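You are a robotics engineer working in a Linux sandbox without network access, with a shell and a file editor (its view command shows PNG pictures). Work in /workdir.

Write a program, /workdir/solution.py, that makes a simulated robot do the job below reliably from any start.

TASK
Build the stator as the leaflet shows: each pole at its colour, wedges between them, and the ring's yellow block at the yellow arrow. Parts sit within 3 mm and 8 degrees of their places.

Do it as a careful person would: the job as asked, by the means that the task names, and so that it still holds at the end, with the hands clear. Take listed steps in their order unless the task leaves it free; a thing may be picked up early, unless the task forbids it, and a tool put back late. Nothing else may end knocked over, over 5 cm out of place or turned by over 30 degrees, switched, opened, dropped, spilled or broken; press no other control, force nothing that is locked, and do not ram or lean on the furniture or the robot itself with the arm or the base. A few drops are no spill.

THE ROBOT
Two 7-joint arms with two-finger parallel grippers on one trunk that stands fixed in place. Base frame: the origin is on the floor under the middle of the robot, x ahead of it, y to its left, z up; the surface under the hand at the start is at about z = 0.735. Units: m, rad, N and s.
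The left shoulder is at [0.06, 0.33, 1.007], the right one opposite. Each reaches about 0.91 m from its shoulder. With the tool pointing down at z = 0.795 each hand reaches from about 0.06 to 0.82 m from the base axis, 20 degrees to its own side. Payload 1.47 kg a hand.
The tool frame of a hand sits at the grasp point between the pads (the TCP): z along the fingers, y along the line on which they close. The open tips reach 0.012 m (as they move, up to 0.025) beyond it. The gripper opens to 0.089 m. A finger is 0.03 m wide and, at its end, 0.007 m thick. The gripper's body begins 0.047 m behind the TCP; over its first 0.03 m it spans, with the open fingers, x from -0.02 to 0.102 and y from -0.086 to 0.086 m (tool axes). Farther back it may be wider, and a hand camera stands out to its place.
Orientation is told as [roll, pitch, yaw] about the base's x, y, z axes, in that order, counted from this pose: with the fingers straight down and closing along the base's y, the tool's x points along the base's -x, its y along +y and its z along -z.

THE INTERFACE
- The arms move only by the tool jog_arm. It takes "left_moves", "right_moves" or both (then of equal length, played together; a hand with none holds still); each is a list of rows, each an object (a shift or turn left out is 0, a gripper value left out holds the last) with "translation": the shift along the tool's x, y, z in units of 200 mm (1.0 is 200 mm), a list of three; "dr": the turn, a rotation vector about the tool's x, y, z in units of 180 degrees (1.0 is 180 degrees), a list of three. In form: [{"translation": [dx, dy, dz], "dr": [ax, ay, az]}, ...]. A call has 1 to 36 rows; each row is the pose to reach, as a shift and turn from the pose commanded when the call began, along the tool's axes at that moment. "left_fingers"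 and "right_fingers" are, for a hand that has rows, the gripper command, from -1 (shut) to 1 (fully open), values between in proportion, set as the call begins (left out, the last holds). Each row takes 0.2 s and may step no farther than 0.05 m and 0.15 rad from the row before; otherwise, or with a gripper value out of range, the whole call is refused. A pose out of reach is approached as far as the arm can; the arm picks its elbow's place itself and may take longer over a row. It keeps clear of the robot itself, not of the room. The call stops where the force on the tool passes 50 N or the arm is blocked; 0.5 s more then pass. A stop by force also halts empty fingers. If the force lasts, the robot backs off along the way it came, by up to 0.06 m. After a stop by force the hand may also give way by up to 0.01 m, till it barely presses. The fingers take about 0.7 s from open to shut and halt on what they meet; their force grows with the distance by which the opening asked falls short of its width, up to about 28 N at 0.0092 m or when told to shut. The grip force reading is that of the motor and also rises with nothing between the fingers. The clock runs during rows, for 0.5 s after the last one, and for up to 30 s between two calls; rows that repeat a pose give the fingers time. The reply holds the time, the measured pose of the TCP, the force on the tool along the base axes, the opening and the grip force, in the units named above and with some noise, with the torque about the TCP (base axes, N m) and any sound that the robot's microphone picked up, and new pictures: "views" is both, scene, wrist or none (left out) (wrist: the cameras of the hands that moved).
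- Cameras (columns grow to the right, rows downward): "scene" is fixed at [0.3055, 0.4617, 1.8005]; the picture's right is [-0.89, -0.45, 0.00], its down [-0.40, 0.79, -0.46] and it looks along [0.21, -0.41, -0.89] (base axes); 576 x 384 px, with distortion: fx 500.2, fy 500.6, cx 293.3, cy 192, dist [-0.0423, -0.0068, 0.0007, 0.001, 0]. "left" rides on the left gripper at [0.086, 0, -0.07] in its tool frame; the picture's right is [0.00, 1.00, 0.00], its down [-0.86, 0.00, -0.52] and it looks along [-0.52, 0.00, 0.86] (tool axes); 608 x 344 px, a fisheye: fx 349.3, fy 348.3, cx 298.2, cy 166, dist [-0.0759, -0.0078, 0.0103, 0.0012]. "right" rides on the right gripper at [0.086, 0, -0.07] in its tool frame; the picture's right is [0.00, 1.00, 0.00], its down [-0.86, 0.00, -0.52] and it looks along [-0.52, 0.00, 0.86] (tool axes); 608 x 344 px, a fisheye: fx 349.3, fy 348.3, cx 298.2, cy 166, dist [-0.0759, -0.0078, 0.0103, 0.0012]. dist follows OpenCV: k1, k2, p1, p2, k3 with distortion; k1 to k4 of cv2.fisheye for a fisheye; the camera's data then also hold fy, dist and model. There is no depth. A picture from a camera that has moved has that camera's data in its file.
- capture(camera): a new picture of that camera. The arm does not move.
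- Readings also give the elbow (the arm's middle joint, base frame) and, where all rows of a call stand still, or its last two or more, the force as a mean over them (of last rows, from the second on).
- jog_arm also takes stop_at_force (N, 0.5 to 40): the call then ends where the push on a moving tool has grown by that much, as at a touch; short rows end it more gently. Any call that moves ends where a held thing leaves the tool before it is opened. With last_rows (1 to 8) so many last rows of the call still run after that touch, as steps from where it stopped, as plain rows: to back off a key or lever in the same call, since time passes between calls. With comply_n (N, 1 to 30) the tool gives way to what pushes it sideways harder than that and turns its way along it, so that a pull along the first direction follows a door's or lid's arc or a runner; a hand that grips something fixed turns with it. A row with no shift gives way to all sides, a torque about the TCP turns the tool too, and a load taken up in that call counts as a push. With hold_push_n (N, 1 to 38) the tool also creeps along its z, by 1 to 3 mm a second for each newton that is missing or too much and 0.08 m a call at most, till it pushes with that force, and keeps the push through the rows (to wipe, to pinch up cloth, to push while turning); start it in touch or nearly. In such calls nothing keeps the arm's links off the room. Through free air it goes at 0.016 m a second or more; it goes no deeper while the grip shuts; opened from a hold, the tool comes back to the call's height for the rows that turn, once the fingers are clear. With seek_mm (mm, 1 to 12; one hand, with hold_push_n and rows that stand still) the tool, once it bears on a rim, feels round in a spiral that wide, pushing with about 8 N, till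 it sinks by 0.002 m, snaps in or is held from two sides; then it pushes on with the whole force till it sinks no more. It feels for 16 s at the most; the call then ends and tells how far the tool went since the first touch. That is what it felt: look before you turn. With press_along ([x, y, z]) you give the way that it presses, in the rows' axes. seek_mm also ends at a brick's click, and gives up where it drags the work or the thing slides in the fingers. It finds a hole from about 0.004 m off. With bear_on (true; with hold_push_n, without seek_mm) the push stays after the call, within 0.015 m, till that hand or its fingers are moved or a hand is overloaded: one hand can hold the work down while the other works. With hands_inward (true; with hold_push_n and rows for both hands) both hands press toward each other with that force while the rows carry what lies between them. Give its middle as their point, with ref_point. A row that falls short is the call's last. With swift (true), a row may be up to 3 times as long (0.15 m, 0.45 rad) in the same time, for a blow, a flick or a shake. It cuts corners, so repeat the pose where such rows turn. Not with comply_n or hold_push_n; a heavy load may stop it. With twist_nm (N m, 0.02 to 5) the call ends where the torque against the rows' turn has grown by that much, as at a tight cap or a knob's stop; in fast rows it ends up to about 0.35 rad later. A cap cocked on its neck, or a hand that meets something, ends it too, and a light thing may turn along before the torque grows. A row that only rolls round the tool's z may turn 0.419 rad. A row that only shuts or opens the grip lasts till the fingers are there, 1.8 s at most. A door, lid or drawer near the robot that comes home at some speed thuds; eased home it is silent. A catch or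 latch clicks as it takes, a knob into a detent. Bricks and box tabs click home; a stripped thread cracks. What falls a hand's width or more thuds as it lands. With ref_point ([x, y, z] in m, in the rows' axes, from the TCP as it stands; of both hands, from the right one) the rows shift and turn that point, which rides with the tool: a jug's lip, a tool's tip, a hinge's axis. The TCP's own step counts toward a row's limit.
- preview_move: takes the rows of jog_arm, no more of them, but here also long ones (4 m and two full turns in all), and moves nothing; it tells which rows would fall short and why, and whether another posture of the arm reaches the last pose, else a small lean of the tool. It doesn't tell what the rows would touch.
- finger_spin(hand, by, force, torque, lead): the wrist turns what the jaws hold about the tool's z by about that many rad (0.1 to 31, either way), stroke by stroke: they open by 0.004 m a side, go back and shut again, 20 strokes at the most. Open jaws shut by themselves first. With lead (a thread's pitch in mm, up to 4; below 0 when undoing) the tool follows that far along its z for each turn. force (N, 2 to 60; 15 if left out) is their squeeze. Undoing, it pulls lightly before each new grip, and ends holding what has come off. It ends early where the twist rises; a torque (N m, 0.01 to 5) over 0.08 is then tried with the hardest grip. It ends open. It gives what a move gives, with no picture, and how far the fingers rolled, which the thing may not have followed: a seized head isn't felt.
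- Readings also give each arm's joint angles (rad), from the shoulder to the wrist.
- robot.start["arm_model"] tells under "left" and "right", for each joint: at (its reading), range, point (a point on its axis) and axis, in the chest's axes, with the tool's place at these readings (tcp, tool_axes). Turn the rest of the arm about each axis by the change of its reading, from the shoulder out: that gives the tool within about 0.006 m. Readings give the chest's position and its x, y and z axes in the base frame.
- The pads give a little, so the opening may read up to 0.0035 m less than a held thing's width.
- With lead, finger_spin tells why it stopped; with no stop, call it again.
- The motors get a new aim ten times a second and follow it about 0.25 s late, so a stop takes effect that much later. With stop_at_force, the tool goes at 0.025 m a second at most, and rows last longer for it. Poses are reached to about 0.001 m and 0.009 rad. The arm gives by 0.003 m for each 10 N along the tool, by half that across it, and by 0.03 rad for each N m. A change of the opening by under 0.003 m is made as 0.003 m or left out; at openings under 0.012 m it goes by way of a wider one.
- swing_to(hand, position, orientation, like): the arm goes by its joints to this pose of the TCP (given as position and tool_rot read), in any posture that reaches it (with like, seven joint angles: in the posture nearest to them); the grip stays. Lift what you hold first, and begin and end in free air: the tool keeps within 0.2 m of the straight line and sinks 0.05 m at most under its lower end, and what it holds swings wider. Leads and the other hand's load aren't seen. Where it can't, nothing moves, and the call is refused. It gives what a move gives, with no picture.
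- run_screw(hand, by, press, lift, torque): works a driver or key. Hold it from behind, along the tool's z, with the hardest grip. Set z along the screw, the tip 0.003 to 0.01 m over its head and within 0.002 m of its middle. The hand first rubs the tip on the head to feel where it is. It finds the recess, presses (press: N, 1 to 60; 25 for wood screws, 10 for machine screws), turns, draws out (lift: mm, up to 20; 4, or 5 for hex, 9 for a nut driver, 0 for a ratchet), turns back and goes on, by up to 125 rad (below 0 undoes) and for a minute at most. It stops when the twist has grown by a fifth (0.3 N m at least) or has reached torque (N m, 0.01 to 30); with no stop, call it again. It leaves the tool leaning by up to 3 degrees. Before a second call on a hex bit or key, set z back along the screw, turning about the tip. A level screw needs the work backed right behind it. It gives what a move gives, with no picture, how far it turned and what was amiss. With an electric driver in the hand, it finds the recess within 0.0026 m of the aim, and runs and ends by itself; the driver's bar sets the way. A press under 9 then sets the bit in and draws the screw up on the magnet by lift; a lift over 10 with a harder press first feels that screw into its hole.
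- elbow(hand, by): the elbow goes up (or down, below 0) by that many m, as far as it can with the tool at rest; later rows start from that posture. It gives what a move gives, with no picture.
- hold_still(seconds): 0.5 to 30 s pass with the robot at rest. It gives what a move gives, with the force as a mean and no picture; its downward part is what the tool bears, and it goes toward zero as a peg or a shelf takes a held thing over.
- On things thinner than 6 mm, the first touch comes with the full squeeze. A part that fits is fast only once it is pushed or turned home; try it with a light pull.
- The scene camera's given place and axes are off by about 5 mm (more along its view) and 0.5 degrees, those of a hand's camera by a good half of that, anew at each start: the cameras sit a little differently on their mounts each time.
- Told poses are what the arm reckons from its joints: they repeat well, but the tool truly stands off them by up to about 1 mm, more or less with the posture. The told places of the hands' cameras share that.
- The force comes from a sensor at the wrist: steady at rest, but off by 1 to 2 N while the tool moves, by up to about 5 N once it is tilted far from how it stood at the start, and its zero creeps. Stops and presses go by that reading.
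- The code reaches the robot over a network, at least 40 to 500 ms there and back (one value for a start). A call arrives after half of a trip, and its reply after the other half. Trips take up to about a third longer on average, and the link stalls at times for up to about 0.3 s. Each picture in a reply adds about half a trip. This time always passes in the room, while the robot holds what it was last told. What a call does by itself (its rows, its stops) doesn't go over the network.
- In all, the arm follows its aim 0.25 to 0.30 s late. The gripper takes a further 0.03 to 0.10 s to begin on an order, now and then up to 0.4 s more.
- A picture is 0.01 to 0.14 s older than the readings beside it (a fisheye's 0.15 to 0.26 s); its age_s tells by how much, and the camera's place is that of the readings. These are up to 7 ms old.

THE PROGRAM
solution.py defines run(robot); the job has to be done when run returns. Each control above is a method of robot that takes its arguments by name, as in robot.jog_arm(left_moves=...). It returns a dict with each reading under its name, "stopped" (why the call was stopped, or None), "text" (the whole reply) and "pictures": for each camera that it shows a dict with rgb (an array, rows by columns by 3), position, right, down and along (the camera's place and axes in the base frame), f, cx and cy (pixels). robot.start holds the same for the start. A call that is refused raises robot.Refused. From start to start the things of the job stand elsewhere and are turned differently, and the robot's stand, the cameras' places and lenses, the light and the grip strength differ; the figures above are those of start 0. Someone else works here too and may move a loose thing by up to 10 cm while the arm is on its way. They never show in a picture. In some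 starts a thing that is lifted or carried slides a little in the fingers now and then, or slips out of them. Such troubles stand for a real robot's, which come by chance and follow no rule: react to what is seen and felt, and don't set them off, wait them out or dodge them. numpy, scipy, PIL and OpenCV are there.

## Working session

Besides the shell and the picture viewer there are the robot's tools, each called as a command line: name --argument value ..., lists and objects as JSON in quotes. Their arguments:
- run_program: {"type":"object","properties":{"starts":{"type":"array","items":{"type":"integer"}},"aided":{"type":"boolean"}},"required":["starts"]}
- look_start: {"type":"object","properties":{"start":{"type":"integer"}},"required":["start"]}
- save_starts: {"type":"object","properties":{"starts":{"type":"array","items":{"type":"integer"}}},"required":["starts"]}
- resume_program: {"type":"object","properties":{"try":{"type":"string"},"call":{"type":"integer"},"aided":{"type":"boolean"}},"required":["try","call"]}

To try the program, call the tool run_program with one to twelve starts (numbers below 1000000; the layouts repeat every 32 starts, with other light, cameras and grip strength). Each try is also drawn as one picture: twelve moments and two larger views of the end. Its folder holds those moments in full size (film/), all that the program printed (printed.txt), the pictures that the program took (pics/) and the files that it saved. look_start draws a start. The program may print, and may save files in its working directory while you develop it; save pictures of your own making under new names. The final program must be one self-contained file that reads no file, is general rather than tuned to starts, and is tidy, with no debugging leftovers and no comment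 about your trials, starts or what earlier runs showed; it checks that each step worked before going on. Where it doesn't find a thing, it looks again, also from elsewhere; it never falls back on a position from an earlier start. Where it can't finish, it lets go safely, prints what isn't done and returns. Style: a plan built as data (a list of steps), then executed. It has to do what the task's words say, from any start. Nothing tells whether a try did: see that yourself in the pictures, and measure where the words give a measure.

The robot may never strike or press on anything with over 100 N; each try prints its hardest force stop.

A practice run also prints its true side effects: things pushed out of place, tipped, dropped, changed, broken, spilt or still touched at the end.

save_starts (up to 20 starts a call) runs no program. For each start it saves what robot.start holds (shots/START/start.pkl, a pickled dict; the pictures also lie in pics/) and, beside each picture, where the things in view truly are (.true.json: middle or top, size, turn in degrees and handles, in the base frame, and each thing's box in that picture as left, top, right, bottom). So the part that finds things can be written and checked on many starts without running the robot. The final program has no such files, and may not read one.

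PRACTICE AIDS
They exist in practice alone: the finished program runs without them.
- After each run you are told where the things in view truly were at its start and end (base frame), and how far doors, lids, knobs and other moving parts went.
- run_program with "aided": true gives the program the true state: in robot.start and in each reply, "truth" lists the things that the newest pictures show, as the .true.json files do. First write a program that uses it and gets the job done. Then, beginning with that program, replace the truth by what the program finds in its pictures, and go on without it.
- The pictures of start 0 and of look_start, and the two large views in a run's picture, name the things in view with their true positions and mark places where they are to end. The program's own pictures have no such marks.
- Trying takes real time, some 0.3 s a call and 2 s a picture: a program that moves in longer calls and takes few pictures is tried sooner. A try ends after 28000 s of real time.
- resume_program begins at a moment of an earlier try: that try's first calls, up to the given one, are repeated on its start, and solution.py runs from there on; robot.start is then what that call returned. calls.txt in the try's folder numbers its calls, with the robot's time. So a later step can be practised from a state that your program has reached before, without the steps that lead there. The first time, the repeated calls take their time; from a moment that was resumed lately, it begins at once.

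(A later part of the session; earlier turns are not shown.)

```bash
cd /workdir; cat src/30_view.py src/50_hand.py
```

```text
# ---------------------------------------------------------------- seeing

CLASSES = ["red", "copper", "blue", "green", "yellow", "white", "grey", "shade", "wood", "backdrop", "unknown"]
GREY, BACKDROP, UNKNOWN = map(CLASSES.index, ("grey", "backdrop", "unknown"))
LOOKS = {  # how well each class of pixel, in the order above, suits a stuff
    "red": [1.0, 0.3, -1.0, -1.0, -1.0, -1.0, -0.5, -0.5, -1.0, -0.7, 0.0],
    "blue": [-1.0, -0.3, 1.0, -1.0, -1.0, -1.0, 0.0, -0.2, -1.0, -0.4, 0.0],
    "white": [-1.0, -0.3, -1.0, -1.0, -1.0, 1.0, 0.45, 0.45, -0.4, -0.1, 0.0],
    "green": [-1.0, -1.0, -1.0, 1.0, -1.0, -1.0, -0.7, -0.5, -1.0, -0.7, 0.0],
    "yellow": [-1.0, 0.0, -1.0, -1.0, 1.0, 0.0, -0.5, -0.3, -0.5, -0.5, 0.0],
    "copper": [0.3, 1.0, -0.3, -1.0, 0.3, -0.5, -0.3, 0.0, -1.0, -0.5, 0.0],
    "steel": [-0.5, -0.5, -0.5, -1.0, -1.0, 0.2, 0.7, 0.5, -0.7, 0.0, 0.0],
    "brass": [0.0, 0.3, 0.0, 0.0, 0.3, 0.0, 0.0, 0.0, 0.0, 0.0, 0.0],
    "dark": [-1.0, -0.3, -0.5, -1.0, -0.3, -0.5, 0.7, 0.0, -1.0, 0.0, 0.0],
}
SUITS = np.array([[0.0] * len(CLASSES), *LOOKS.values()], np.float32)


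def classify(rgb):
    """Each pixel's index in CLASSES; the wooden board serves to balance colour and brightness."""
    red, green, blue = np.moveaxis(np.log(rgb + 6.0), 2, 0)
    channels = np.array([red - green, blue - green, green])
    wood = np.array([0.19, -0.33, 4.9])
    board = np.all(abs(channels - wood[:, None, None]) < np.array([0.12, 0.16, 0.7])[:, None, None], axis=0)
    level = np.median(channels[:, board], axis=1) if board.mean() > 0.03 else wood
    warm, cool, light = channels + (wood * (1, 1, 0) - level)[:, None, None]
    woody = (cool < -0.16) & (warm > 0.06)
    tests = [(warm > 0.42) & (cool > -0.5), warm > 0.38, cool > 0.2, (warm < -0.04) & (cool < -0.28),
             (warm > 0.12) & (cool < -0.6), ~woody & (light > 0.0) & (warm > -0.06), ~woody, light < -0.35]
    return np.select(tests, range(len(tests)), CLASSES.index("wood")).astype(np.uint8)


def sample(image, pixels, method=cv2.INTER_LINEAR):
    """The image at a two-dimensional array of pixel places."""
    return cv2.remap(image, pixels.astype(np.float32), None, method)


class View:
    """A fisheye picture, its camera's pose, and the (shape, pose) pairs that block its sight."""

    def __init__(self, picture, pose, blockers):
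        self.pose, self.blockers = pose, blockers
        self.focus = np.array([picture["f"], picture["fy"]])
        self.centre = np.array([picture["cx"], picture["cy"]])
        self.lens = np.r_[np.asarray(picture["dist"])[::-1], 1.0]
        self.rgb = cv2.GaussianBlur(np.asarray(picture["rgb"], np.float32), (0, 0), 0.5)
        self.classes = classify(self.rgb)
        for shape, where in blockers:
            self.classes[self.paint(shape, where) > 0] = UNKNOWN

    @property
    def eye(self):
        return self.pose[:3, 3]

    def project(self, points, pose=None):
        pose = self.pose if pose is None else pose
        local = (points - pose[:3, 3]) @ pose[:3, :3]
        angle = np.arctan2(norm(local[..., :2], axis=-1), local[..., 2])[..., None]
        return unit(local[..., :2]) * angle * np.polyval(self.lens, angle ** 2) * self.focus + self.centre

    def rays(self, pixels):
        offset = (np.asarray(pixels, float) - self.centre) / self.focus
        angle = bent = norm(offset, axis=-1, keepdims=True)
        for _ in range(5):
            angle = bent / np.polyval(self.lens, angle ** 2)
        return np.concatenate([unit(offset) * np.sin(angle), np.cos(angle)], axis=-1) @ self.pose[:3, :3].T

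    def on_level(self, pixels, z):
        """Where the rays of the pixels meet the level z."""
        rays = self.rays(pixels)
        return self.eye + rays * (z - self.eye[2]) / np.minimum(rays[..., 2:], -1e-3)

    def open_to(self, points, blockers=()):
        """Which points lie in the picture and behind none of the (shape, pose) blockers."""
        pixels = self.project(points)
        free = np.all((pixels > 4) & (pixels < np.array(self.rgb.shape[1::-1]) - 5), axis=1)
        rays = unit(points - self.eye)
        for shape, pose in [*self.blockers, *blockers]:
            middle = place(pose, shape.middle) - self.eye
            near = np.flatnonzero(free & (norm(np.cross(rays, middle), axis=1) < shape.radius + 2 * MM))
            if len(near):
                back = inv(pose)
                free[near] = ~shape.hides(place(back, points[near]), place(back, self.eye), 0.5 * MM)
        return free

    def paint(self, shape, pose):
        """A picture of the shape in which each pixel holds its stuff's row in SUITS."""
        image = np.zeros(self.rgb.shape[:2], np.uint8)
        eye = place(inv(pose), self.eye)
        pixels = np.round(16 * self.project(place(pose, shape.corners))).astype(np.int32)
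        pieces = zip(shape.solids, np.split(pixels, np.cumsum([len(solid.corners) for solid in shape.solids])))
        for solid, corners in sorted(pieces, key=lambda piece: -norm(piece[0].middle - eye)):
            cv2.fillConvexPoly(image, cv2.convexHull(corners), 1 + list(LOOKS).index(solid.stuff), shift=4)
        return image

    def suits(self, shape, pose, blockers=()):
        """How well each pixel in which the shape would show suits it, from -1 to 1."""
        painted = self.paint(shape, pose)
        shown = (painted > 0) & (self.classes != UNKNOWN)
        rows, columns = np.nonzero(shown)
        distance = norm(place(pose, shape.middle) - self.eye)
        free = self.open_to(self.eye + distance * self.rays(np.c_[columns, rows]), blockers)
        return SUITS[painted[shown], self.classes[shown]][free]

    def match(self, shape, pose, reach, blockers=()):
        """Search across a shape's edges for edges in the picture, up to reach pixels away.

        Gives the edge points for which one was found, its pixel and its normal, and how many were tried.
        """
        index = shape.edges_shown(place(inv(pose), self.eye))
        index = index[self.open_to(place(pose, shape.edge[index]), blockers)]
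        pixels = self.project(place(pose, shape.edge[index]))
        along = self.project(place(pose, shape.edge[index] + shape.edge_way[index] * MM)) - pixels
        kept = index * 0.618 % 1.0 < norm(along, axis=1) - 0.2  # foreshortened edges get fewer samples
        index, pixels, along = index[kept], pixels[kept], unit(along[kept])
        across = along[:, ::-1] * (1, -1)
        if not len(index):
            return shape.edge[index], pixels, across, 0
        steps = np.arange(-reach - 1.0, reach + 1.1, 0.5)
        lines = pixels[:, None] + steps[:, None] * across[:, None]
        profile = sum(sample(self.rgb, lines + k * along[:, None], cv2.INTER_CUBIC) for k in (-1.2, 0, 1.2)) / 3
        slope = norm(profile[:, 2:] - profile[:, :-2], axis=2)
        before, here, after = slope[:, :-2], slope[:, 1:-1], slope[:, 2:]
        contrast = here / (profile[:, 2:-2].mean(2) + 40.0)
        peaks = (here > before) & (here >= after) & (contrast > 0.045)
        merit = peaks * np.sqrt(contrast) * np.exp(-(steps[2:-2] / reach) ** 2)
        best = np.arange(len(index)), merit.argmax(1)
        bend = np.minimum(before[best] - 2 * here[best] + after[best], -1e-6)
        offset = steps[2:-2][best[1]] + 0.25 * (before[best] - after[best]) / bend
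        found = peaks[best]
        return shape.edge[index[found]], (pixels + offset[:, None] * across)[found], across[found], len(index)

    def misfit(self, matches, pose, camera=None):
        points, pixels, across, _ = matches
        return np.sum((self.project(place(pose, points), camera) - pixels) * across, axis=1)


def support(views, shape, pose, blockers=()):
    """The share of a shape's visible edges that the views bear out."""
    matches = [view.match(shape, pose, 1.5, blockers) for view in views]
    misfits = np.concatenate([view.misfit(found, pose) for view, found in zip(views, matches)])
    return np.sum(np.exp(-(misfits / 0.8) ** 2)) / max(sum(found[3] for found in matches), 30 * len(views))


def fit(views, shape, pose, sigma, blockers=(), pivot=None, reaches=(5.0, 3.0, 2.0, 1.5)):
    """Refine a pose by the edges in the views; sigma is how far it may shift and turn in the frame pivot."""
    pivot = frame(pose[:3, 3]) if pivot is None else pivot
    local = inv(pivot) @ pose
    x = np.zeros(6)

    def moved(change):
        return pivot @ frame(change[:3], change[3:]) @ local

    def misfits(change):
        return np.concatenate([view.misfit(found, moved(change)) for view, found in zip(views, matches)])

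    for reach in reaches:
        matches = [view.match(shape, moved(x), reach, blockers) for view in views]
        if sum(len(found[0]) for found in matches) < 12:
            break
        x = least_squares(misfits, x, sigma, 0.6 * reach)
    return moved(x)
# ---------------------------------------------------------------- moving

DOWN = np.diag([-1.0, 1.0, -1.0])
ARM_LENGTH = 0.649  # shoulder to wrist centre, stretched
WRIST_BEHIND, WRIST_ASIDE = 0.247, 0.076  # where the wrist centre lies from the TCP
CLEAR_Z = BOARD_Z + YOKE_FLOOR + PIN_TOP + 10 * MM
SWING_SINK = 0.05


def between(start, end, share):
    """The pose that lies this share of the straight way from start to end."""
    step = inv(start) @ end
    return start @ frame(step[:3, 3] * share, turn_of(step) * share)


def rows(way, stride):
    """Evenly spaced poses along a way, without its first."""
    steps = [inv(a) @ b for a, b in zip(way, way[1:])]
    length = np.cumsum([0.0] + [max(norm(step[:3, 3]) / stride, norm(turn_of(step)) / 0.13, 1e-6) for step in steps])
    places = np.interp(ticks(0.0, length[-1], 1.0)[1:], length, np.arange(len(way)))
    legs = np.minimum(places.astype(int), len(steps) - 1)
    return [between(way[leg], way[leg + 1], at - leg) for leg, at in zip(legs, places)]


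def heading_of(tool):
    """The way that the camera's side of the hand faces, taken from the closing line."""
    return np.arctan2(tool[1, 1], tool[0, 1]) + np.pi / 2


class Hand:
    """One arm with its gripper and its camera."""

    def __init__(self, robot, side, parts):
        self.robot, self.side, self.parts = robot, side, parts
        self.outward = 1.0 if side == "left" else -1.0
        self.shoulder = np.add(robot.start["chest position"], (0.06, 0.33 * self.outward, 0.0))
        self.read(robot.start)
        self.aim = self.pose
        picture = robot.start["pictures"][side]
        axes = Rotation.from_matrix(np.array([picture["right"], picture["down"], picture["along"]], float).T)
        self.camera = inv(self.pose) @ frame(picture["position"], axes.as_rotvec())
        self.calibrated = False
        self.load = None  # the part in the fingers
        self.held = None  # its pose in the tool frame
        self.visited = []  # the tool poses at which it has gone for a part

    def read(self, reply):
        self.pose = frame(reply[f"{self.side}_position"])
        self.pose[:3, :3] = Rotation.from_euler("xyz", reply[f"{self.side}_tool_rot"]).as_matrix() @ DOWN
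        self.force = np.array(reply.get(f"{self.side}_mean force", reply[f"{self.side}_contact_force"]))
        self.opening = reply[f"{self.side}_opening"]
        self.joints = np.array(reply[f"{self.side}_joint angles"])
        self.reply = reply

    def reach(self, tools):
        """For tool poses: the arm's spare length, and the wrist's turn from the middle of its range."""
        back = tools[..., :3, 3] - WRIST_BEHIND * tools[..., :3, 2] - self.shoulder
        x, y, z = np.moveaxis(np.einsum("...i,...ij->...j", back, tools[..., :3, :3]), -1, 0)
        return ARM_LENGTH - np.hypot(np.hypot(x, y) - WRIST_ASIDE, z), np.arctan2(y, x)

    def within_reach(self, tool, spare):
        """The pose, drawn toward the shoulder as far as is needed to leave some spare length."""
        for _ in range(3):
            tool = shifted(tool, unit((self.shoulder - tool[:3, 3]) * (1, 1, 0)) * max(0.0, spare - self.reach(tool)[0]))
        return tool

    def tries(self, tool):
        """How often the hand has gone for a part at about this pose."""
        return sum(norm((pose - tool)[:3, 3]) < 6 * MM and norm((pose - tool)[:3, :3]) < 0.2 for pose in self.visited)

    def play(self, poses, opening=None, **options):
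        """Go through the poses, one a row. False if the arm was stopped or fell short."""
        for first in range(0, len(poses), 20):
            batch = poses[first:first + 20]
            steps = [inv(self.aim) @ pose for pose in batch]
            options[f"{self.side}_moves"] = [{"translation": (step[:3, 3] / 0.2).tolist(),
                                              "dr": (turn_of(step) / np.pi).tolist()} for step in steps]
            if opening is not None:
                options[f"{self.side}_fingers"] = float(np.clip(2 * opening / FULL_OPENING - 1, -1, 1))
            self.read(self.robot.jog_arm(**options))
            aim = self.nearest_on([self.aim, *batch]) if self.reply["stopped"] else batch[-1]
            self.aim = aim if self.is_at(aim, 2.5 * MM, 0.025) else self.pose
            self.mind_load()
            if self.reply["stopped"] or not self.is_at(batch[-1], 8 * MM, 0.05):
                return False
        return True

    def is_at(self, tool, distance, angle):
        miss = inv(tool) @ self.pose
        return norm(miss[:3, 3]) < distance and norm(turn_of(miss)) < angle

    def mind_load(self):
        if self.load and (self.opening < 5 * MM or "left the tool" in (self.reply["stopped"] or "")):
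            name, self.load, self.aim = self.load.kind.name, None, self.pose
            raise Setback(f"the {name} slipped out of the fingers")

    def nearest_on(self, way):
        """The pose on the way that the tool has got to; a stop leaves the commanded pose there."""
        poses = [between(a, b, share) for a, b in zip(way, way[1:])
                 for share in ticks(0, 1, 0.2 * MM / (norm(a[:3, 3] - b[:3, 3]) + 0.2 * MM))]
        return min(poses, key=lambda pose: norm(pose[:3, 3] - self.pose[:3, 3]))

    def move(self, tool, stride=0.03):
        """Go straight to a pose."""
        return self.play(rows([self.aim, tool], stride))

    def feel(self, way, force):
        """Go slowly along the poses till something pushes back. True if nothing did."""
        return self.play([row for start, end in zip([self.aim, *way], way) for row in rows([start, end], 5 * MM)],
                         stop_at_force=force)

    def crossing(self, start, end):
        """Poses from start to end that stay in reach and turn the wrist within its range."""
        wrist = self.outward * self.joints[6]
        wrist_turn = self.reach(end)[1] - wrist - wrap(self.reach(start)[1] - wrist)
        turn = wrist_turn + wrap(heading_of(end) - heading_of(start) - wrist_turn)
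        spare = min(0.02, self.reach(start)[0], self.reach(end)[0])
        way = []
        for share in np.linspace(0.0, 1.0, 41):
            pose = yawed(turn * share) @ between(start, yawed(-turn) @ end, share)
            pose[:3, 3] = start[:3, 3] + (end[:3, 3] - start[:3, 3]) * share
            way.append(self.within_reach(pose, spare))
        return way

    def lowest(self, tool):
        """The level of the lowest point of the hand and its load."""
        points = hand_corners(self.opening)
        if self.load:
            points = np.vstack([points, place(self.held, self.load.kind.shape.corners)])
        return place(tool, points)[:, 2].min()

    def above(self, tool, extra=0.0):
        """The pose, raised so that the hand and its load clear everything on the board, and by extra more."""
        level = max([CLEAR_Z, *(part.corners[:, 2].max() + 8 * MM for part in self.parts)])
        return raised(tool, max(0.0, level + extra - self.lowest(tool)))

    def rise(self, extra=0.0):
        """Go straight up, as far as the arm reaches, till the hand and its load are clear."""
        tool = self.above(self.aim, extra)
        if tool[2, 3] > self.aim[2, 3] + 1 * MM:
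            self.move(self.within_reach(tool, 2 * MM))

    def carry(self, tool):
        """Rise, cross over everything on the board, and end above the pose."""
        self.rise()
        if tilt_of(inv(self.aim) @ yawed(heading_of(self.aim) - heading_of(tool)) @ tool) > 0.4:
            self.swing(tool)
        way = [self.above(pose) for pose in self.crossing(self.aim, self.above(tool))]
        if not self.play(rows([self.aim, *way], 0.03)):
            raise Setback(f"the {self.side} hand didn't get there ({self.reply['stopped'] or 'out of reach'})")

    def swing(self, tool):
        """Go by the joints to a pose, or high above it, and bring the arm into an easy posture."""
        self.rise(SWING_SINK)
        tool = self.within_reach(self.above(tool, SWING_SINK), 0.015)
        like = [-self.outward * self.bearing(tool[:3, 3]), 0.5, 0.0, 1.5, 0.0, 1.1, self.outward * self.reach(tool)[1]]
        angles = Rotation.from_matrix(tool[:3, :3] @ DOWN).as_euler("xyz")
        try:
            self.read(self.robot.swing_to(hand=self.side, position=tool[:3, 3].tolist(), orientation=angles.tolist(),
                                          like=[float(angle) for angle in like]))
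        except self.robot.Refused:
            self.play(rows([self.above(pose) for pose in self.crossing(self.aim, tool)], 0.03))
        else:
            self.aim = self.pose if self.reply["stopped"] else tool
            self.mind_load()

    def set_fingers(self, opening):
        self.play([self.aim] * 2, opening)

    def look(self, opening=None):
        """A view taken at rest, if need be after setting the fingers."""
        still = 1 if opening is None or abs(opening - self.opening) < 2 * MM else 4
        self.play([self.aim] * still, opening, views="wrist")
        fingers = [(FINGER, pose) for pose in finger_poses(self.pose, self.opening)]
        return View(self.reply["pictures"][self.side], self.pose @ self.camera, fingers)

    def viewpoint(self, target, distance, heading, slant=0.0):
        """The tool pose whose camera looks at the target from the heading's side, slant off the vertical."""
        camera = yawed(heading, target) @ frame(turn=(0.0, slant, 0.0)) @ raised(np.eye(4), distance)
        camera[:3, :3] = camera[:3, :3] @ np.array([[0.0, -1.0, 0.0], [-1.0, 0.0, 0.0], [0.0, 0.0, -1.0]])
        return self.within_reach(camera @ inv(self.camera), 0.02)

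    def look_at(self, target, distance, turn=0.0):
        """A view from straight above the target, with the wrist turned from the middle of its range."""
        self.swing(self.viewpoint(target, distance, self.bearing(target) + turn))
        return self.look(FULL_OPENING)

    def look_twice(self, target):
        """Two close views of the target from above, side by side."""
        self.swing(self.viewpoint(target, 0.26, self.bearing(target)))
        middle, views = self.aim, []
        for side in (-1, 1):
            self.move(shifted(middle, 0.04 * side * middle[:3, 1]))
            views.append(self.look(FULL_OPENING))
        return views

    def park(self):
        self.swing(self.viewpoint(self.shoulder + (0.39, 0.17 * self.outward, -0.25), 0.38, 0.3 * self.outward, 0.3))

    def bearing(self, point):
        """The direction from the shoulder to a point."""
        return np.arctan2(point[1] - self.shoulder[1], point[0] - self.shoulder[0])
```

```bash
cd /workdir; cat src/40_find.py
```

```text
# ---------------------------------------------------------------- finding

STANDING = np.array([4 * MM, 4 * MM, 0.7 * MM, 0.005, 0.005, 0.2])  # how freely a pose may shift and turn in a fit
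LEVEL = np.array([4 * MM, 4 * MM, 4 * MM, 0.005, 0.005, 0.2])
FREE = np.array([4 * MM, 4 * MM, 4 * MM, 0.15, 0.15, 0.15])
YOKE_PLAY = np.array([1.5 * MM, 1.5 * MM, 1.5 * MM, 0.004, 0.004, 0.01])
SURE, LIKELY = 0.58, 0.45  # the merits from which a part counts as seen: at once, or with more to go by
WIDE = (8.0, 5.0, 3.0, 2.0, 1.5)  # search reaches in pixels, for a fit from a rough guess


def blobs(mask, least):
    """The pixels (column, row) of each connected patch of the mask, the largest first."""
    total, labels, stats, _ = cv2.connectedComponentsWithStats(mask.astype(np.uint8))
    order = sorted(range(1, total), key=lambda label: -stats[label, cv2.CC_STAT_AREA])
    return [np.argwhere(labels == label)[:, ::-1] for label in order if stats[label, cv2.CC_STAT_AREA] >= least]


def find_yoke(view, blockers=()):
    """The yoke's pose, guessed from pairs of its coloured marks and borne out by its edges, or None."""
    seen = [(mark.middle, view.on_level(blob.mean(0), BOARD_Z + YOKE_RIM)) for mark in MARKS.solids
            if mark.stuff != "white" for blob in blobs(view.classes == CLASSES.index(mark.stuff), 8)[:25]]
    guesses = []
    for (mark, spot), (other_mark, other_spot) in combinations(seen, 2):
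        drawn, found = other_mark - mark, other_spot - spot
        if norm(drawn) > 0.06 and abs(norm(found) / norm(drawn) - 1) < 0.08:
            pose = yawed(np.arctan2(found[1], found[0]) - np.arctan2(drawn[1], drawn[0]))
            pose[:3, 3] = (spot + other_spot) / 2 - place(pose, (mark + other_mark) / 2)
            guesses.append((sum(norm(place(pose, mark) - spot) < 8 * MM for mark, spot in seen), pose))
    for votes, pose in sorted(guesses, key=lambda guess: -guess[0])[:4]:
        pose = fit([view], YOKE, pose, FREE * (2, 2, 2, 0.05, 0.05, 1), blockers, reaches=WIDE)
        if votes >= 3 and support([view], YOKE, pose, blockers) > 0.4:
            return pose
    return None


def calibrate(views, yokes, camera):
    """The camera's true pose in the tool frame and the yoke's pose, from views of the yoke and the fingers.

    camera is the pose that the views were made with, yokes are the poses at which they show the yoke.
    """
    tools = [view.pose @ inv(camera) for view in views]
    yoke_edges = [view.match(YOKE, yoke, 1.5) for view, yoke in zip(views, yokes)]
    finger_edges = []
    start = yawed(yaw_of(yokes[0]), (*yokes[0][:2, 3], BOARD_Z))
    sigma = np.r_[[6 * MM] * 3, [0.01] * 3, 0.02, 0.02, 1 * MM, 0.002, 0.002, 0.05,
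                  np.tile([0.4 * MM] * 3 + [0.0015] * 3, len(views))]

    def poses(changes):
        mount, yoke, *arm_errors = [frame(change[:3], change[3:]) for change in changes.reshape(-1, 6)]
        return camera @ mount, start @ yoke, arm_errors

    def residuals(changes):
        mounted, yoke, arm_errors = poses(changes)
        return np.concatenate([*(view.misfit(edges, yoke, tool @ error @ mounted)
                                 for view, edges, tool, error in zip(views, yoke_edges, tools, arm_errors)),
                               *(views[0].misfit(edges, pose, tools[0] @ mounted) for pose, edges in finger_edges)])

    x = np.zeros(len(sigma))
    for scale in (20.0, 5.0, 1.0):
        x = least_squares(residuals, x, sigma, scale)
    bare = copy(views[0])
    for reach in (4.0, 2.5, 1.5):
        bare.pose, bare.blockers = tools[0] @ poses(x)[0], []
        finger_edges = [(pose, bare.match(shape, pose, reach)) for shape, pose in views[0].blockers]
        x = least_squares(residuals, x, sigma, 0.6 * reach)
    return poses(x)[:2]


def best_fit(views, kind, poses, blockers, handicaps=0.0):
    """The merit, from edges and colours, and the pose of the fit that explains the views best."""
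    suits = [np.concatenate([view.suits(kind.shape, pose, blockers) for view in views]) for pose in poses]
    covered = np.array([max(0.0, suit.sum()) for suit in suits])
    merits = np.array([support(views, kind.shape, pose, blockers) for pose in poses])
    merits *= np.minimum(1.0, 2 * covered / [max(len(suit), 100) for suit in suits])
    best = np.argmax(merits * covered / (covered.max() + 1.0) - handicaps)
    return merits[best], poses[best]


def refine(views, kind, guesses, blockers):
    """The merit and pose of a loose part, fitted from rough guesses. One view can't tell its height or tilt."""
    fits, handicaps = [], []
    for pose in guesses:
        pivot = frame(place(pose, kind.shape.middle))
        for sigma in (LEVEL, FREE) if len(views) > 1 else (STANDING,):
            pose = fit(views, kind.shape, pose, sigma, blockers, pivot, WIDE if sigma is FREE else WIDE[1:])
            fits.append(pose)
            handicaps.append(0.04 * (sigma is FREE))
    return best_fit(views, kind, fits, blockers, np.array(handicaps)) if fits else (0.0, None)


def well_seen(views, part, blockers):
    """Whether the views would show most of the part, from steeply enough above."""
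    points = place(part.pose, part.kind.shape.skin[::15])
    return all(unit(view.eye - part.middle)[2] > 0.7 and view.open_to(points, blockers).mean() > 0.65 for view in views)


class Search:
    """A search for missing parts: in one view for those that stand on the board, in a pair of views for all."""

    def __init__(self, views, yoke, parts):
        self.views, self.view, self.yoke, self.parts = views, views[0], yoke, parts
        self.classes = [np.where((view.classes == GREY) & (view.paint(YOKE, yoke) > 0), BACKDROP, view.classes)
                        for view in views]
        self.grain = (self.view.eye[2] - BOARD_Z) / self.view.focus[0]  # a pixel's width on the board
        for shape, pose in [(MARKS, yoke), *(part.body for part in parts)]:
            self.explain(shape, pose)

    def explain(self, shape, pose):
        """Strike out the colours that this thing accounts for."""
        for view, classes in zip(self.views, self.classes):
            painted = view.paint(shape, pose)
            own = np.flatnonzero(SUITS[np.unique(painted), :GREY].max(0) > 0)
            classes[(cv2.dilate(painted, np.ones((5, 5), np.uint8)) > 0) & np.isin(classes, own)] = UNKNOWN

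    def wanted(self, kind):
        return count(self.parts, kind) < len(kind.seats)

    def patches(self, kind, stuffs):
        """The unexplained patches of these stuffs on and near the board, while the kind is short of a part."""
        mask = np.isin(self.classes[0], [CLASSES.index(stuff) for stuff in stuffs if stuff in kind.shape.stuffs])
        for patch in blobs(mask, 40 * (MM / self.grain) ** 2):
            spot = self.view.on_level(patch.mean(0), BOARD_Z + 0.03)
            x, y, _ = place(inv(self.yoke), spot)
            if (self.wanted(kind) and x < LEAFLET_FOOT + 0.02 and np.all(np.abs((x, y)) < BOARD_HALF + 0.15)
                    and unit(self.view.eye - spot)[2] > 0.68
                    and np.mean(self.classes[0][patch[:, 1], patch[:, 0]] != UNKNOWN) > 0.5):
                yield patch

    def leads(self):
        """Spots at which the colours hint at a missing part."""
        return [self.view.on_level(patch.mean(0), BOARD_Z + 0.03)
                for kind in KINDS for patch in list(self.patches(kind, (kind.colour, "copper")))[:2]]

    def level_of(self, patch):
        """The level at which the patch lies, from where its colours show in the second view."""
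        patch = patch[::1 + len(patch) // 200]
        levels = ticks(BENCH_Z, BOARD_Z + 0.13, 3 * MM)
        pixels = self.views[1].project(np.array([self.view.on_level(patch, level) for level in levels]))
        agreeing = np.mean(sample(self.classes[1], pixels, cv2.INTER_NEAREST) == self.classes[0][patch[:, 1], patch[:, 0]], 1)
        return levels[agreeing >= 0.9 * agreeing.max()].mean()

    def colour_matches(self, kind, poses):
        """Those of the poses whose colours suit well once they are slid a little over the level, the best first."""
        view, padded, matches = self.view, np.pad(self.classes[0], 80, constant_values=UNKNOWN), []
        for pose in poses:
            painted = view.paint(kind.shape, pose)
            x, y, width, height = cv2.boundingRect(painted)
            painted = painted[y:y + height, x:x + width]
            anchor = place(pose, kind.telling)
            play = min(80, round(0.025 * view.focus[0] / norm(anchor - view.eye)))
            around = padded[80 + y - play:80 + y + height + play, 80 + x - play:80 + x + width + play]
            scores = sum(cv2.matchTemplate(SUITS[row][around], (painted == row).astype(np.float32), cv2.TM_CCORR)
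                         for row in np.unique(painted[painted > 0]))
            if width and scores.max() > 0.25 * np.count_nonzero(painted):
                pixel = view.project(anchor) + cv2.minMaxLoc(scores)[3] - play
                matches.append((scores.max(), shifted(pose, view.on_level(pixel, anchor[2]) - anchor)))
        return [pose for _, pose in sorted(matches, key=lambda match: -match[0])]

    def standing_at(self, kind, patch):
        """Rough poses of a part that stands on the board with its top at the patch."""
        rest = raised(kind.rests[0], self.yoke[2, 3])
        top = self.view.on_level(patch[norm(patch - patch.mean(0), axis=1).argmin()], place(rest, kind.telling)[2])
        poses = [yawed(yaw) @ rest for yaw in np.radians(range(0, 360, 15))]
        return self.colour_matches(kind, [shifted(pose, top - place(pose, kind.telling)) for pose in poses])[:8]

    def fallen_at(self, kind, patch, attitudes):
        """Rough poses of a part that shows the patch in one of the attitudes, at whatever height."""
        spot = self.view.on_level(patch.mean(0), self.level_of(patch))
        if DEBUG: print("   patch", len(patch), (spot * 1000).round())
        poses = []
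        for attitude in attitudes:
            shown = place(attitude, kind.tinted)
            shown[2] += 0.6 * (place(attitude, kind.shape.corners)[:, 2].max() - shown[2])
            poses += [yawed(yaw, spot) @ shifted(attitude, -shown) for yaw in np.radians(range(0, 360, 20))]
        poses = self.colour_matches(kind, poses)[:30]
        scored = []
        for pose in poses:
            ray = unit(place(pose, kind.shape.middle) - self.view.eye)
            deeper = [shifted(pose, depth * ray) for depth in ticks(-0.03, 0.03, 5 * MM)]
            scores = [sum(SUITS[view.paint(kind.shape, pose), classes].sum()
                          for view, classes in zip(self.views, self.classes)) for pose in deeper]
            scored.append((max(scores), deeper[np.argmax(scores)]))
        return [pose for _, pose in sorted(scored, key=lambda pair: -pair[0])[:12]]

    def consider(self, kind, guesses, enough):
        """Add the part that fits best to the known ones if its merit is enough."""
        blockers = [(YOKE, self.yoke), *(part.body for part in self.parts)]
        merit, pose = refine(self.views, kind, guesses, blockers)
        if DEBUG: print(kind.name, len(guesses), enough, round(merit, 2), pose is not None and ((Part(kind, pose).middle * 1000).round(), round(np.degrees(tilt_of(pose)))))
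        if merit > enough and (len(self.views) > 1 or well_seen(self.views, Part(kind, pose), blockers[:1])):
            self.parts.append(Part(kind, pose))
            self.explain(kind.shape, pose)

    def run(self):
        for kind in KINDS:
            for patch in self.patches(kind, [kind.colour]):
                self.consider(kind, self.standing_at(kind, patch), SURE)
        if len(self.views) > 1:
            for kind in KINDS:
                for patch in islice(self.patches(kind, (kind.colour, "copper")), 3):
                    self.consider(kind, self.fallen_at(kind, patch, kind.rests), SURE)
            for kind in KINDS:
                for patch in islice(self.patches(kind, (kind.colour, "copper")), 2):
                    self.consider(kind, self.fallen_at(kind, patch, kind.tumbles), LIKELY)


DEBUG = 0
```

```bash
cd /workdir; cat src/60_route.py
```

```text
# ---------------------------------------------------------------- choosing hands and grips

JAW_GAPS = {6 * MM: 0.0, 3.5 * MM: 0.3, 2 * MM: 3.0}  # between pad and part as the fingers come down, and their costs
RELEASE_GAP = 3 * MM
DETOUR = 6.0  # the cost of setting a part down on the way
DEAD_END = 100.0  # the cost of leaving it where no way onward is known
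EXTENT = np.array([0.35, 0.6])  # half the size of a height map, whose cells are 1 mm wide
FINGER_SKIN, GRIPPER_SKIN = [np.vstack([shape.edge, shape.skin]) for shape in (FINGER, GRIPPER)]


@dataclass
class Move:
    """One pick and place: to the seat with this index, or to a pose on the board. Shut fingers drag the part."""
    cost: float
    hand: Hand
    part: Part
    grip: Grip
    opening: float
    target: np.ndarray
    seat: int | None = None


def backed_off(tool, distance):
    """The tool moved as nearly upward as it can without a shift along its closing line."""
    return shifted(tool, distance * unit(UP - tool[2, 1] * tool[:3, 1]))


def cells(points):
    """The index into a height map for points in the yoke's frame."""
    return tuple(np.rint((np.clip(points[..., axis], -half, half) + half) / MM).astype(int)
                 for axis, half in enumerate(EXTENT))


def stamped(heights, bodies):
    """The height map, raised to the tops of (shape, pose) pairs in the yoke's frame."""
    heights = heights.copy()
    for solid, pose in [(solid, pose) for shape, pose in bodies for solid in shape.solids]:
        window = tuple(slice(index.min(), index.max() + 1) for index in cells(place(pose, solid.corners)))
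        x, y = np.mgrid[window] * MM - EXTENT[:, None, None]
        a, b, c, d = (solid.planes @ inv(pose)).T[..., None, None]
        c = np.where(abs(c) < 1e-6, 1e-6, c)
        z = -(a * x + b * y + d) / c
        top, bottom = np.where(c > 0, z, np.inf).min(0), np.where(c < 0, z, -np.inf).max(0)
        heights[window] = np.maximum(heights[window], np.where(top >= bottom, top, -np.inf))
    return heights


BARE = stamped(np.full(np.add(cells(EXTENT), 1), BENCH_Z - BOARD_Z, np.float32),
               [(FIXTURES, np.eye(4)), (YOKE, np.eye(4))])


class Room:
    """What the hands have to keep clear of, as a map of its heights."""

    def __init__(self, yoke, parts):
        self.yoke, self.local = yoke, inv(yoke)
        self.heights = stamped(BARE, [(part.kind.shape, self.local @ part.pose) for part in parts])
        self.fine, self.coarse = [cv2.dilate(self.heights, np.ones((size, size), np.uint8)) for size in (3, 15)]

    def level(self, point):
        return self.yoke[2, 3] + self.heights[cells(place(self.local, point))]

    def clearance(self, points, level):
        """How far points lie from the nearest thing that rises above the level."""
        low = (self.heights < level - self.yoke[2, 3]).astype(np.uint8)
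        return MM * cv2.distanceTransform(low, cv2.DIST_L2, 5)[cells(place(self.local, points))]

    def admits(self, tools, opening, roomy=False):
        """Whether the hand can come down to tool poses; if roomy, with some room to spare."""
        def clear(points, heights, margin):
            local = self.local @ tools
            spots = points @ np.swapaxes(local[..., :3, :3], -1, -2) + local[..., None, :3, 3]
            return np.all(spots[..., 2] > heights[cells(spots)] + margin, axis=-1)

        fingers = finger_points(opening, FINGER_SKIN[::12] if roomy else FINGER_SKIN)
        return clear(fingers, self.coarse if roomy else self.fine, 0.5 * MM) & clear(GRIPPER_SKIN, self.coarse, 5 * MM)

    def stops(self, kind):
        """Poses at which a part could be set down on the board, and what a stay there costs."""
        rests = [rest for rest in kind.rests if place(rest, kind.shape.corners)[:, 2].min() < 1 * MM]
        spots = place(self.yoke, list(product(ticks(-0.11, 0.11, 0.045), ticks(-0.34, 0.34, 0.045), [0.0])))
        poses, costs = [], []
        for spot, room in zip(spots, self.clearance(spots, self.yoke[2, 3] + 1 * MM) - kind.shape.radius):
            for rest, yaw in product(rests, np.radians(range(0, 360, 30))) if room > 0.0 else ():
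                poses.append(yawed(yaw, spot) @ shifted(rest, place(rest, kind.shape.middle) * (-1, -1, 0)))
                costs.append(DETOUR + 40.0 * max(0.0, 0.06 - room))
        return np.array(poses).reshape(-1, 4, 4), np.array(costs)


def strain(hands, shape, grips, poses):
    """The cost, by pose, hand and grip, of holding a part there and of lifting it clear from there."""
    heights = poses[:, 2, :].T
    lowest = (shape.corners @ heights[:3]).min(0) + heights[3]
    tools = poses[:, None] @ np.array([grip.tool for grip in grips])
    lifted = tools.copy()
    lifted[..., 2, 3] += np.maximum(CLEAR_Z - lowest, 10 * MM)[:, None]
    sound = (tools[..., 2, 2] < -0.4) & (abs(tools[..., 2, 1]) < 0.6)
    costs = []
    for hand in hands:
        spare, wrist = hand.reach(lifted)
        wrist = np.maximum(abs(wrist), abs(hand.reach(tools)[1]))
        cost = (np.maximum(0.0, 0.05 - spare) / 0.017) ** 2 + 2 * np.maximum(0.0, wrist - 2.0) ** 2 + abs(spare - 0.2)
        costs.append(np.where(sound & (spare > 5 * MM) & (spare < 0.3) & (wrist < 2.7), cost, np.inf))
    return np.stack(costs, axis=1) + [grip.cost for grip in grips] + 4 * tools[:, None, :, 2, 1] ** 2


class Router:
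    """The ways in which one loose part can be brought on; the first of the hands is the one at work."""

    def __init__(self, hands, yoke, parts, part):
        self.hands, self.part, self.kind = hands, part, part.kind
        self.room = Room(yoke, [other for other in parts if other is not part])
        part.pose = min((part.pose @ twin for twin in self.kind.twins), key=lambda pose: pose[:3, 2] @ (1.0, 0.0, -3.0))
        self.lowest = part.corners[:, 2].min()
        grips = self.kind.grips
        if tilt_of(part.pose) > 0.3:
            level = self.room.level(part.middle)
            grips = grips + rescue_grips(self.kind.shape, part.pose, level if self.lowest < level + 4 * MM else self.lowest)
        costs = np.array([self.first_costs(grips, gap) + extra for gap, extra in JAW_GAPS.items()])
        best = [index for index in np.argsort(costs.min(axis=(0, 1)))[:30] if np.isfinite(costs[..., index]).any()]
        self.grips, self.pick = [grips[index] for index in best], costs.min(0)[:, best]
        self.gaps = np.array(list(JAW_GAPS))[costs.min(1).argmin(0)[best]]

    def costs(self, grips, poses, gap, roomy=False):
        """The cost, by pose, hand and grip, of holding the part where the fingers have this gap to open in."""
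        costs = strain(self.hands, self.kind.shape, grips, poses)
        for index, grip in enumerate(grips):
            worth = np.flatnonzero(np.isfinite(costs[..., index]).any(1))
            costs[worth[~self.room.admits(poses[worth] @ grip.tool, grip.width + 2 * gap, roomy)], :, index] = np.inf
        return costs

    def first_costs(self, grips, gap):
        """The cost, by hand and grip, of taking hold where the part is; what was tried before costs more."""
        tried = [[hand.tries(self.part.pose @ grip.tool) for grip in grips] for hand in self.hands]
        return self.costs(grips, self.part.pose[None], gap)[0] + 2.0 * np.array(tried) + [[0.0], [1.0]]

    def move(self, cost, hand, grip, target, seat=None):
        opening = self.grips[grip].width + 2 * self.gaps[grip]
        return Move(cost, self.hands[hand], self.part, self.grips[grip], opening, target, seat)

    def seating(self, grips, goal):
        """The cost, by hand and grip, of putting the part into the yoke."""
        return np.where([grip.seating for grip in grips], self.costs(grips, goal[None], RELEASE_GAP)[0], np.inf)

    @cached_property
    def stops(self):
        """Poses on the board, what a stay there costs, and the costs of leaving and of fetching the part there."""
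        poses, stay = self.room.stops(self.kind)
        return poses, stay, *(self.costs(grips, poses, max(JAW_GAPS), True) for grips in (self.grips, self.kind.grips))

    def by_stop(self, put):
        """The best move to a stop, or None; put is the cost of the last leg of the way on from there."""
        poses, stay, leave, fetch = self.stops
        if not np.isfinite(leave).any():
            return None
        onward = stay + (fetch + put).min(axis=(1, 2))
        for _ in range(2):
            again = (fetch + onward[:, None, None]).min(0)
            onward = np.minimum(onward, stay + (fetch + again).min(axis=(1, 2)))
        total = self.pick + leave + np.minimum(onward, stay + DEAD_END)[:, None, None]
        stop, hand, grip = np.unravel_index(total.argmin(), total.shape)
        return self.move(total.min(), hand, grip, poses[stop]) if np.isfinite(total.min()) else None

    def to_seat(self, seat):
        """The cheapest first move on the way to the seat, or None."""
        if not self.grips:
            return None
        goal = self.room.yoke @ raised(self.kind.seats[seat], self.kind.release)
        total = self.pick + self.seating(self.grips, goal)
        moves = [self.move(total.min(), *np.unravel_index(total.argmin(), total.shape), goal, seat)]
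        if total.min() > DETOUR:
            moves.append(self.by_stop(self.seating(self.kind.grips, goal)))
        return min((move for move in moves if move and move.cost < DEAD_END), key=lambda move: move.cost, default=None)

    def aside(self):
        """The cheapest move to an open place on the board, or None."""
        return self.by_stop(np.where([grip.seating for grip in self.kind.grips], 0.0, np.inf)) if self.grips else None

    def drag(self):
        """The move that draws the part toward open ground with the fingertips on its back, or None."""
        part = self.part
        skin = place(part.pose, self.kind.shape.skin)
        back = skin[np.argmax(skin[:, 2] - 0.3 * norm((skin - part.middle)[:, :2], axis=1))]
        grips = [Grip(inv(part.pose) @ reaching_down(yawed(heading, back), lean, 0.0), 0.0, lean ** 2, False)
                 for heading in np.radians(range(0, 360, 30)) for lean in np.radians([0, 20, 40])]
        costs = self.first_costs(grips, 0.0)
        hand, grip = np.unravel_index(costs.argmin(), costs.shape)
        shifts = circle(0.025, 0.0, 16)
        room = np.minimum(self.room.clearance(skin + shifts[:, None], self.lowest + 4 * MM), 0.03).mean(1)
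        shift = shifts[np.argmax(room + 0.05 * shifts @ unit(self.hands[hand].shoulder - part.middle))]
        move = Move(costs.min(), self.hands[hand], part, grips[grip], 0.0, shifted(part.pose, shift))
        return move if np.isfinite(move.cost) else None


def free_seats(parts, kind):
    return sorted(set(range(len(kind.seats))) - {part.seat for part in parts if part.kind is kind})


def next_move(hands, yoke, parts, kind, favourite):
    """The move to go on with for a kind of part, or None.

    What has fallen on the yoke comes first. The parts are shared out among the free seats; where none can be
    gripped, a neighbour has to make room, or else one is dragged into the open.
    """
    loose = [part for part in parts if part.seat is None]
    strays = [part for part in loose if norm((part.middle - yoke[:3, 3])[:2]) < 80 * MM]
    routers = [Router(hands, yoke, parts, part) for part in strays or loose if strays or part.kind is kind]
    if len(strays) < 2 and all(router.kind is kind for router in routers):
        options = [[router.to_seat(seat) for seat in free_seats(parts, kind)] for router in routers] or [[]]
        pairs = zip(*linear_sum_assignment([[move.cost if move else DEAD_END for move in row] for row in options]))
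        if moves := [options[row][column] for row, column in pairs if options[row][column]]:
            return min(moves, key=lambda move: move.cost - (move.part is favourite))
    gaps = {part: min((norm(part.middle - router.part.middle) for router in routers), default=1.0) for part in loose}
    in_the_way = [part for part in sorted(loose, key=gaps.get) if part in strays or 0.0 < gaps[part] < 0.08]
    moves = chain((Router(hands, yoke, parts, part).aside() for part in in_the_way), map(Router.drag, routers))
    return next(filter(None, moves), None)
```

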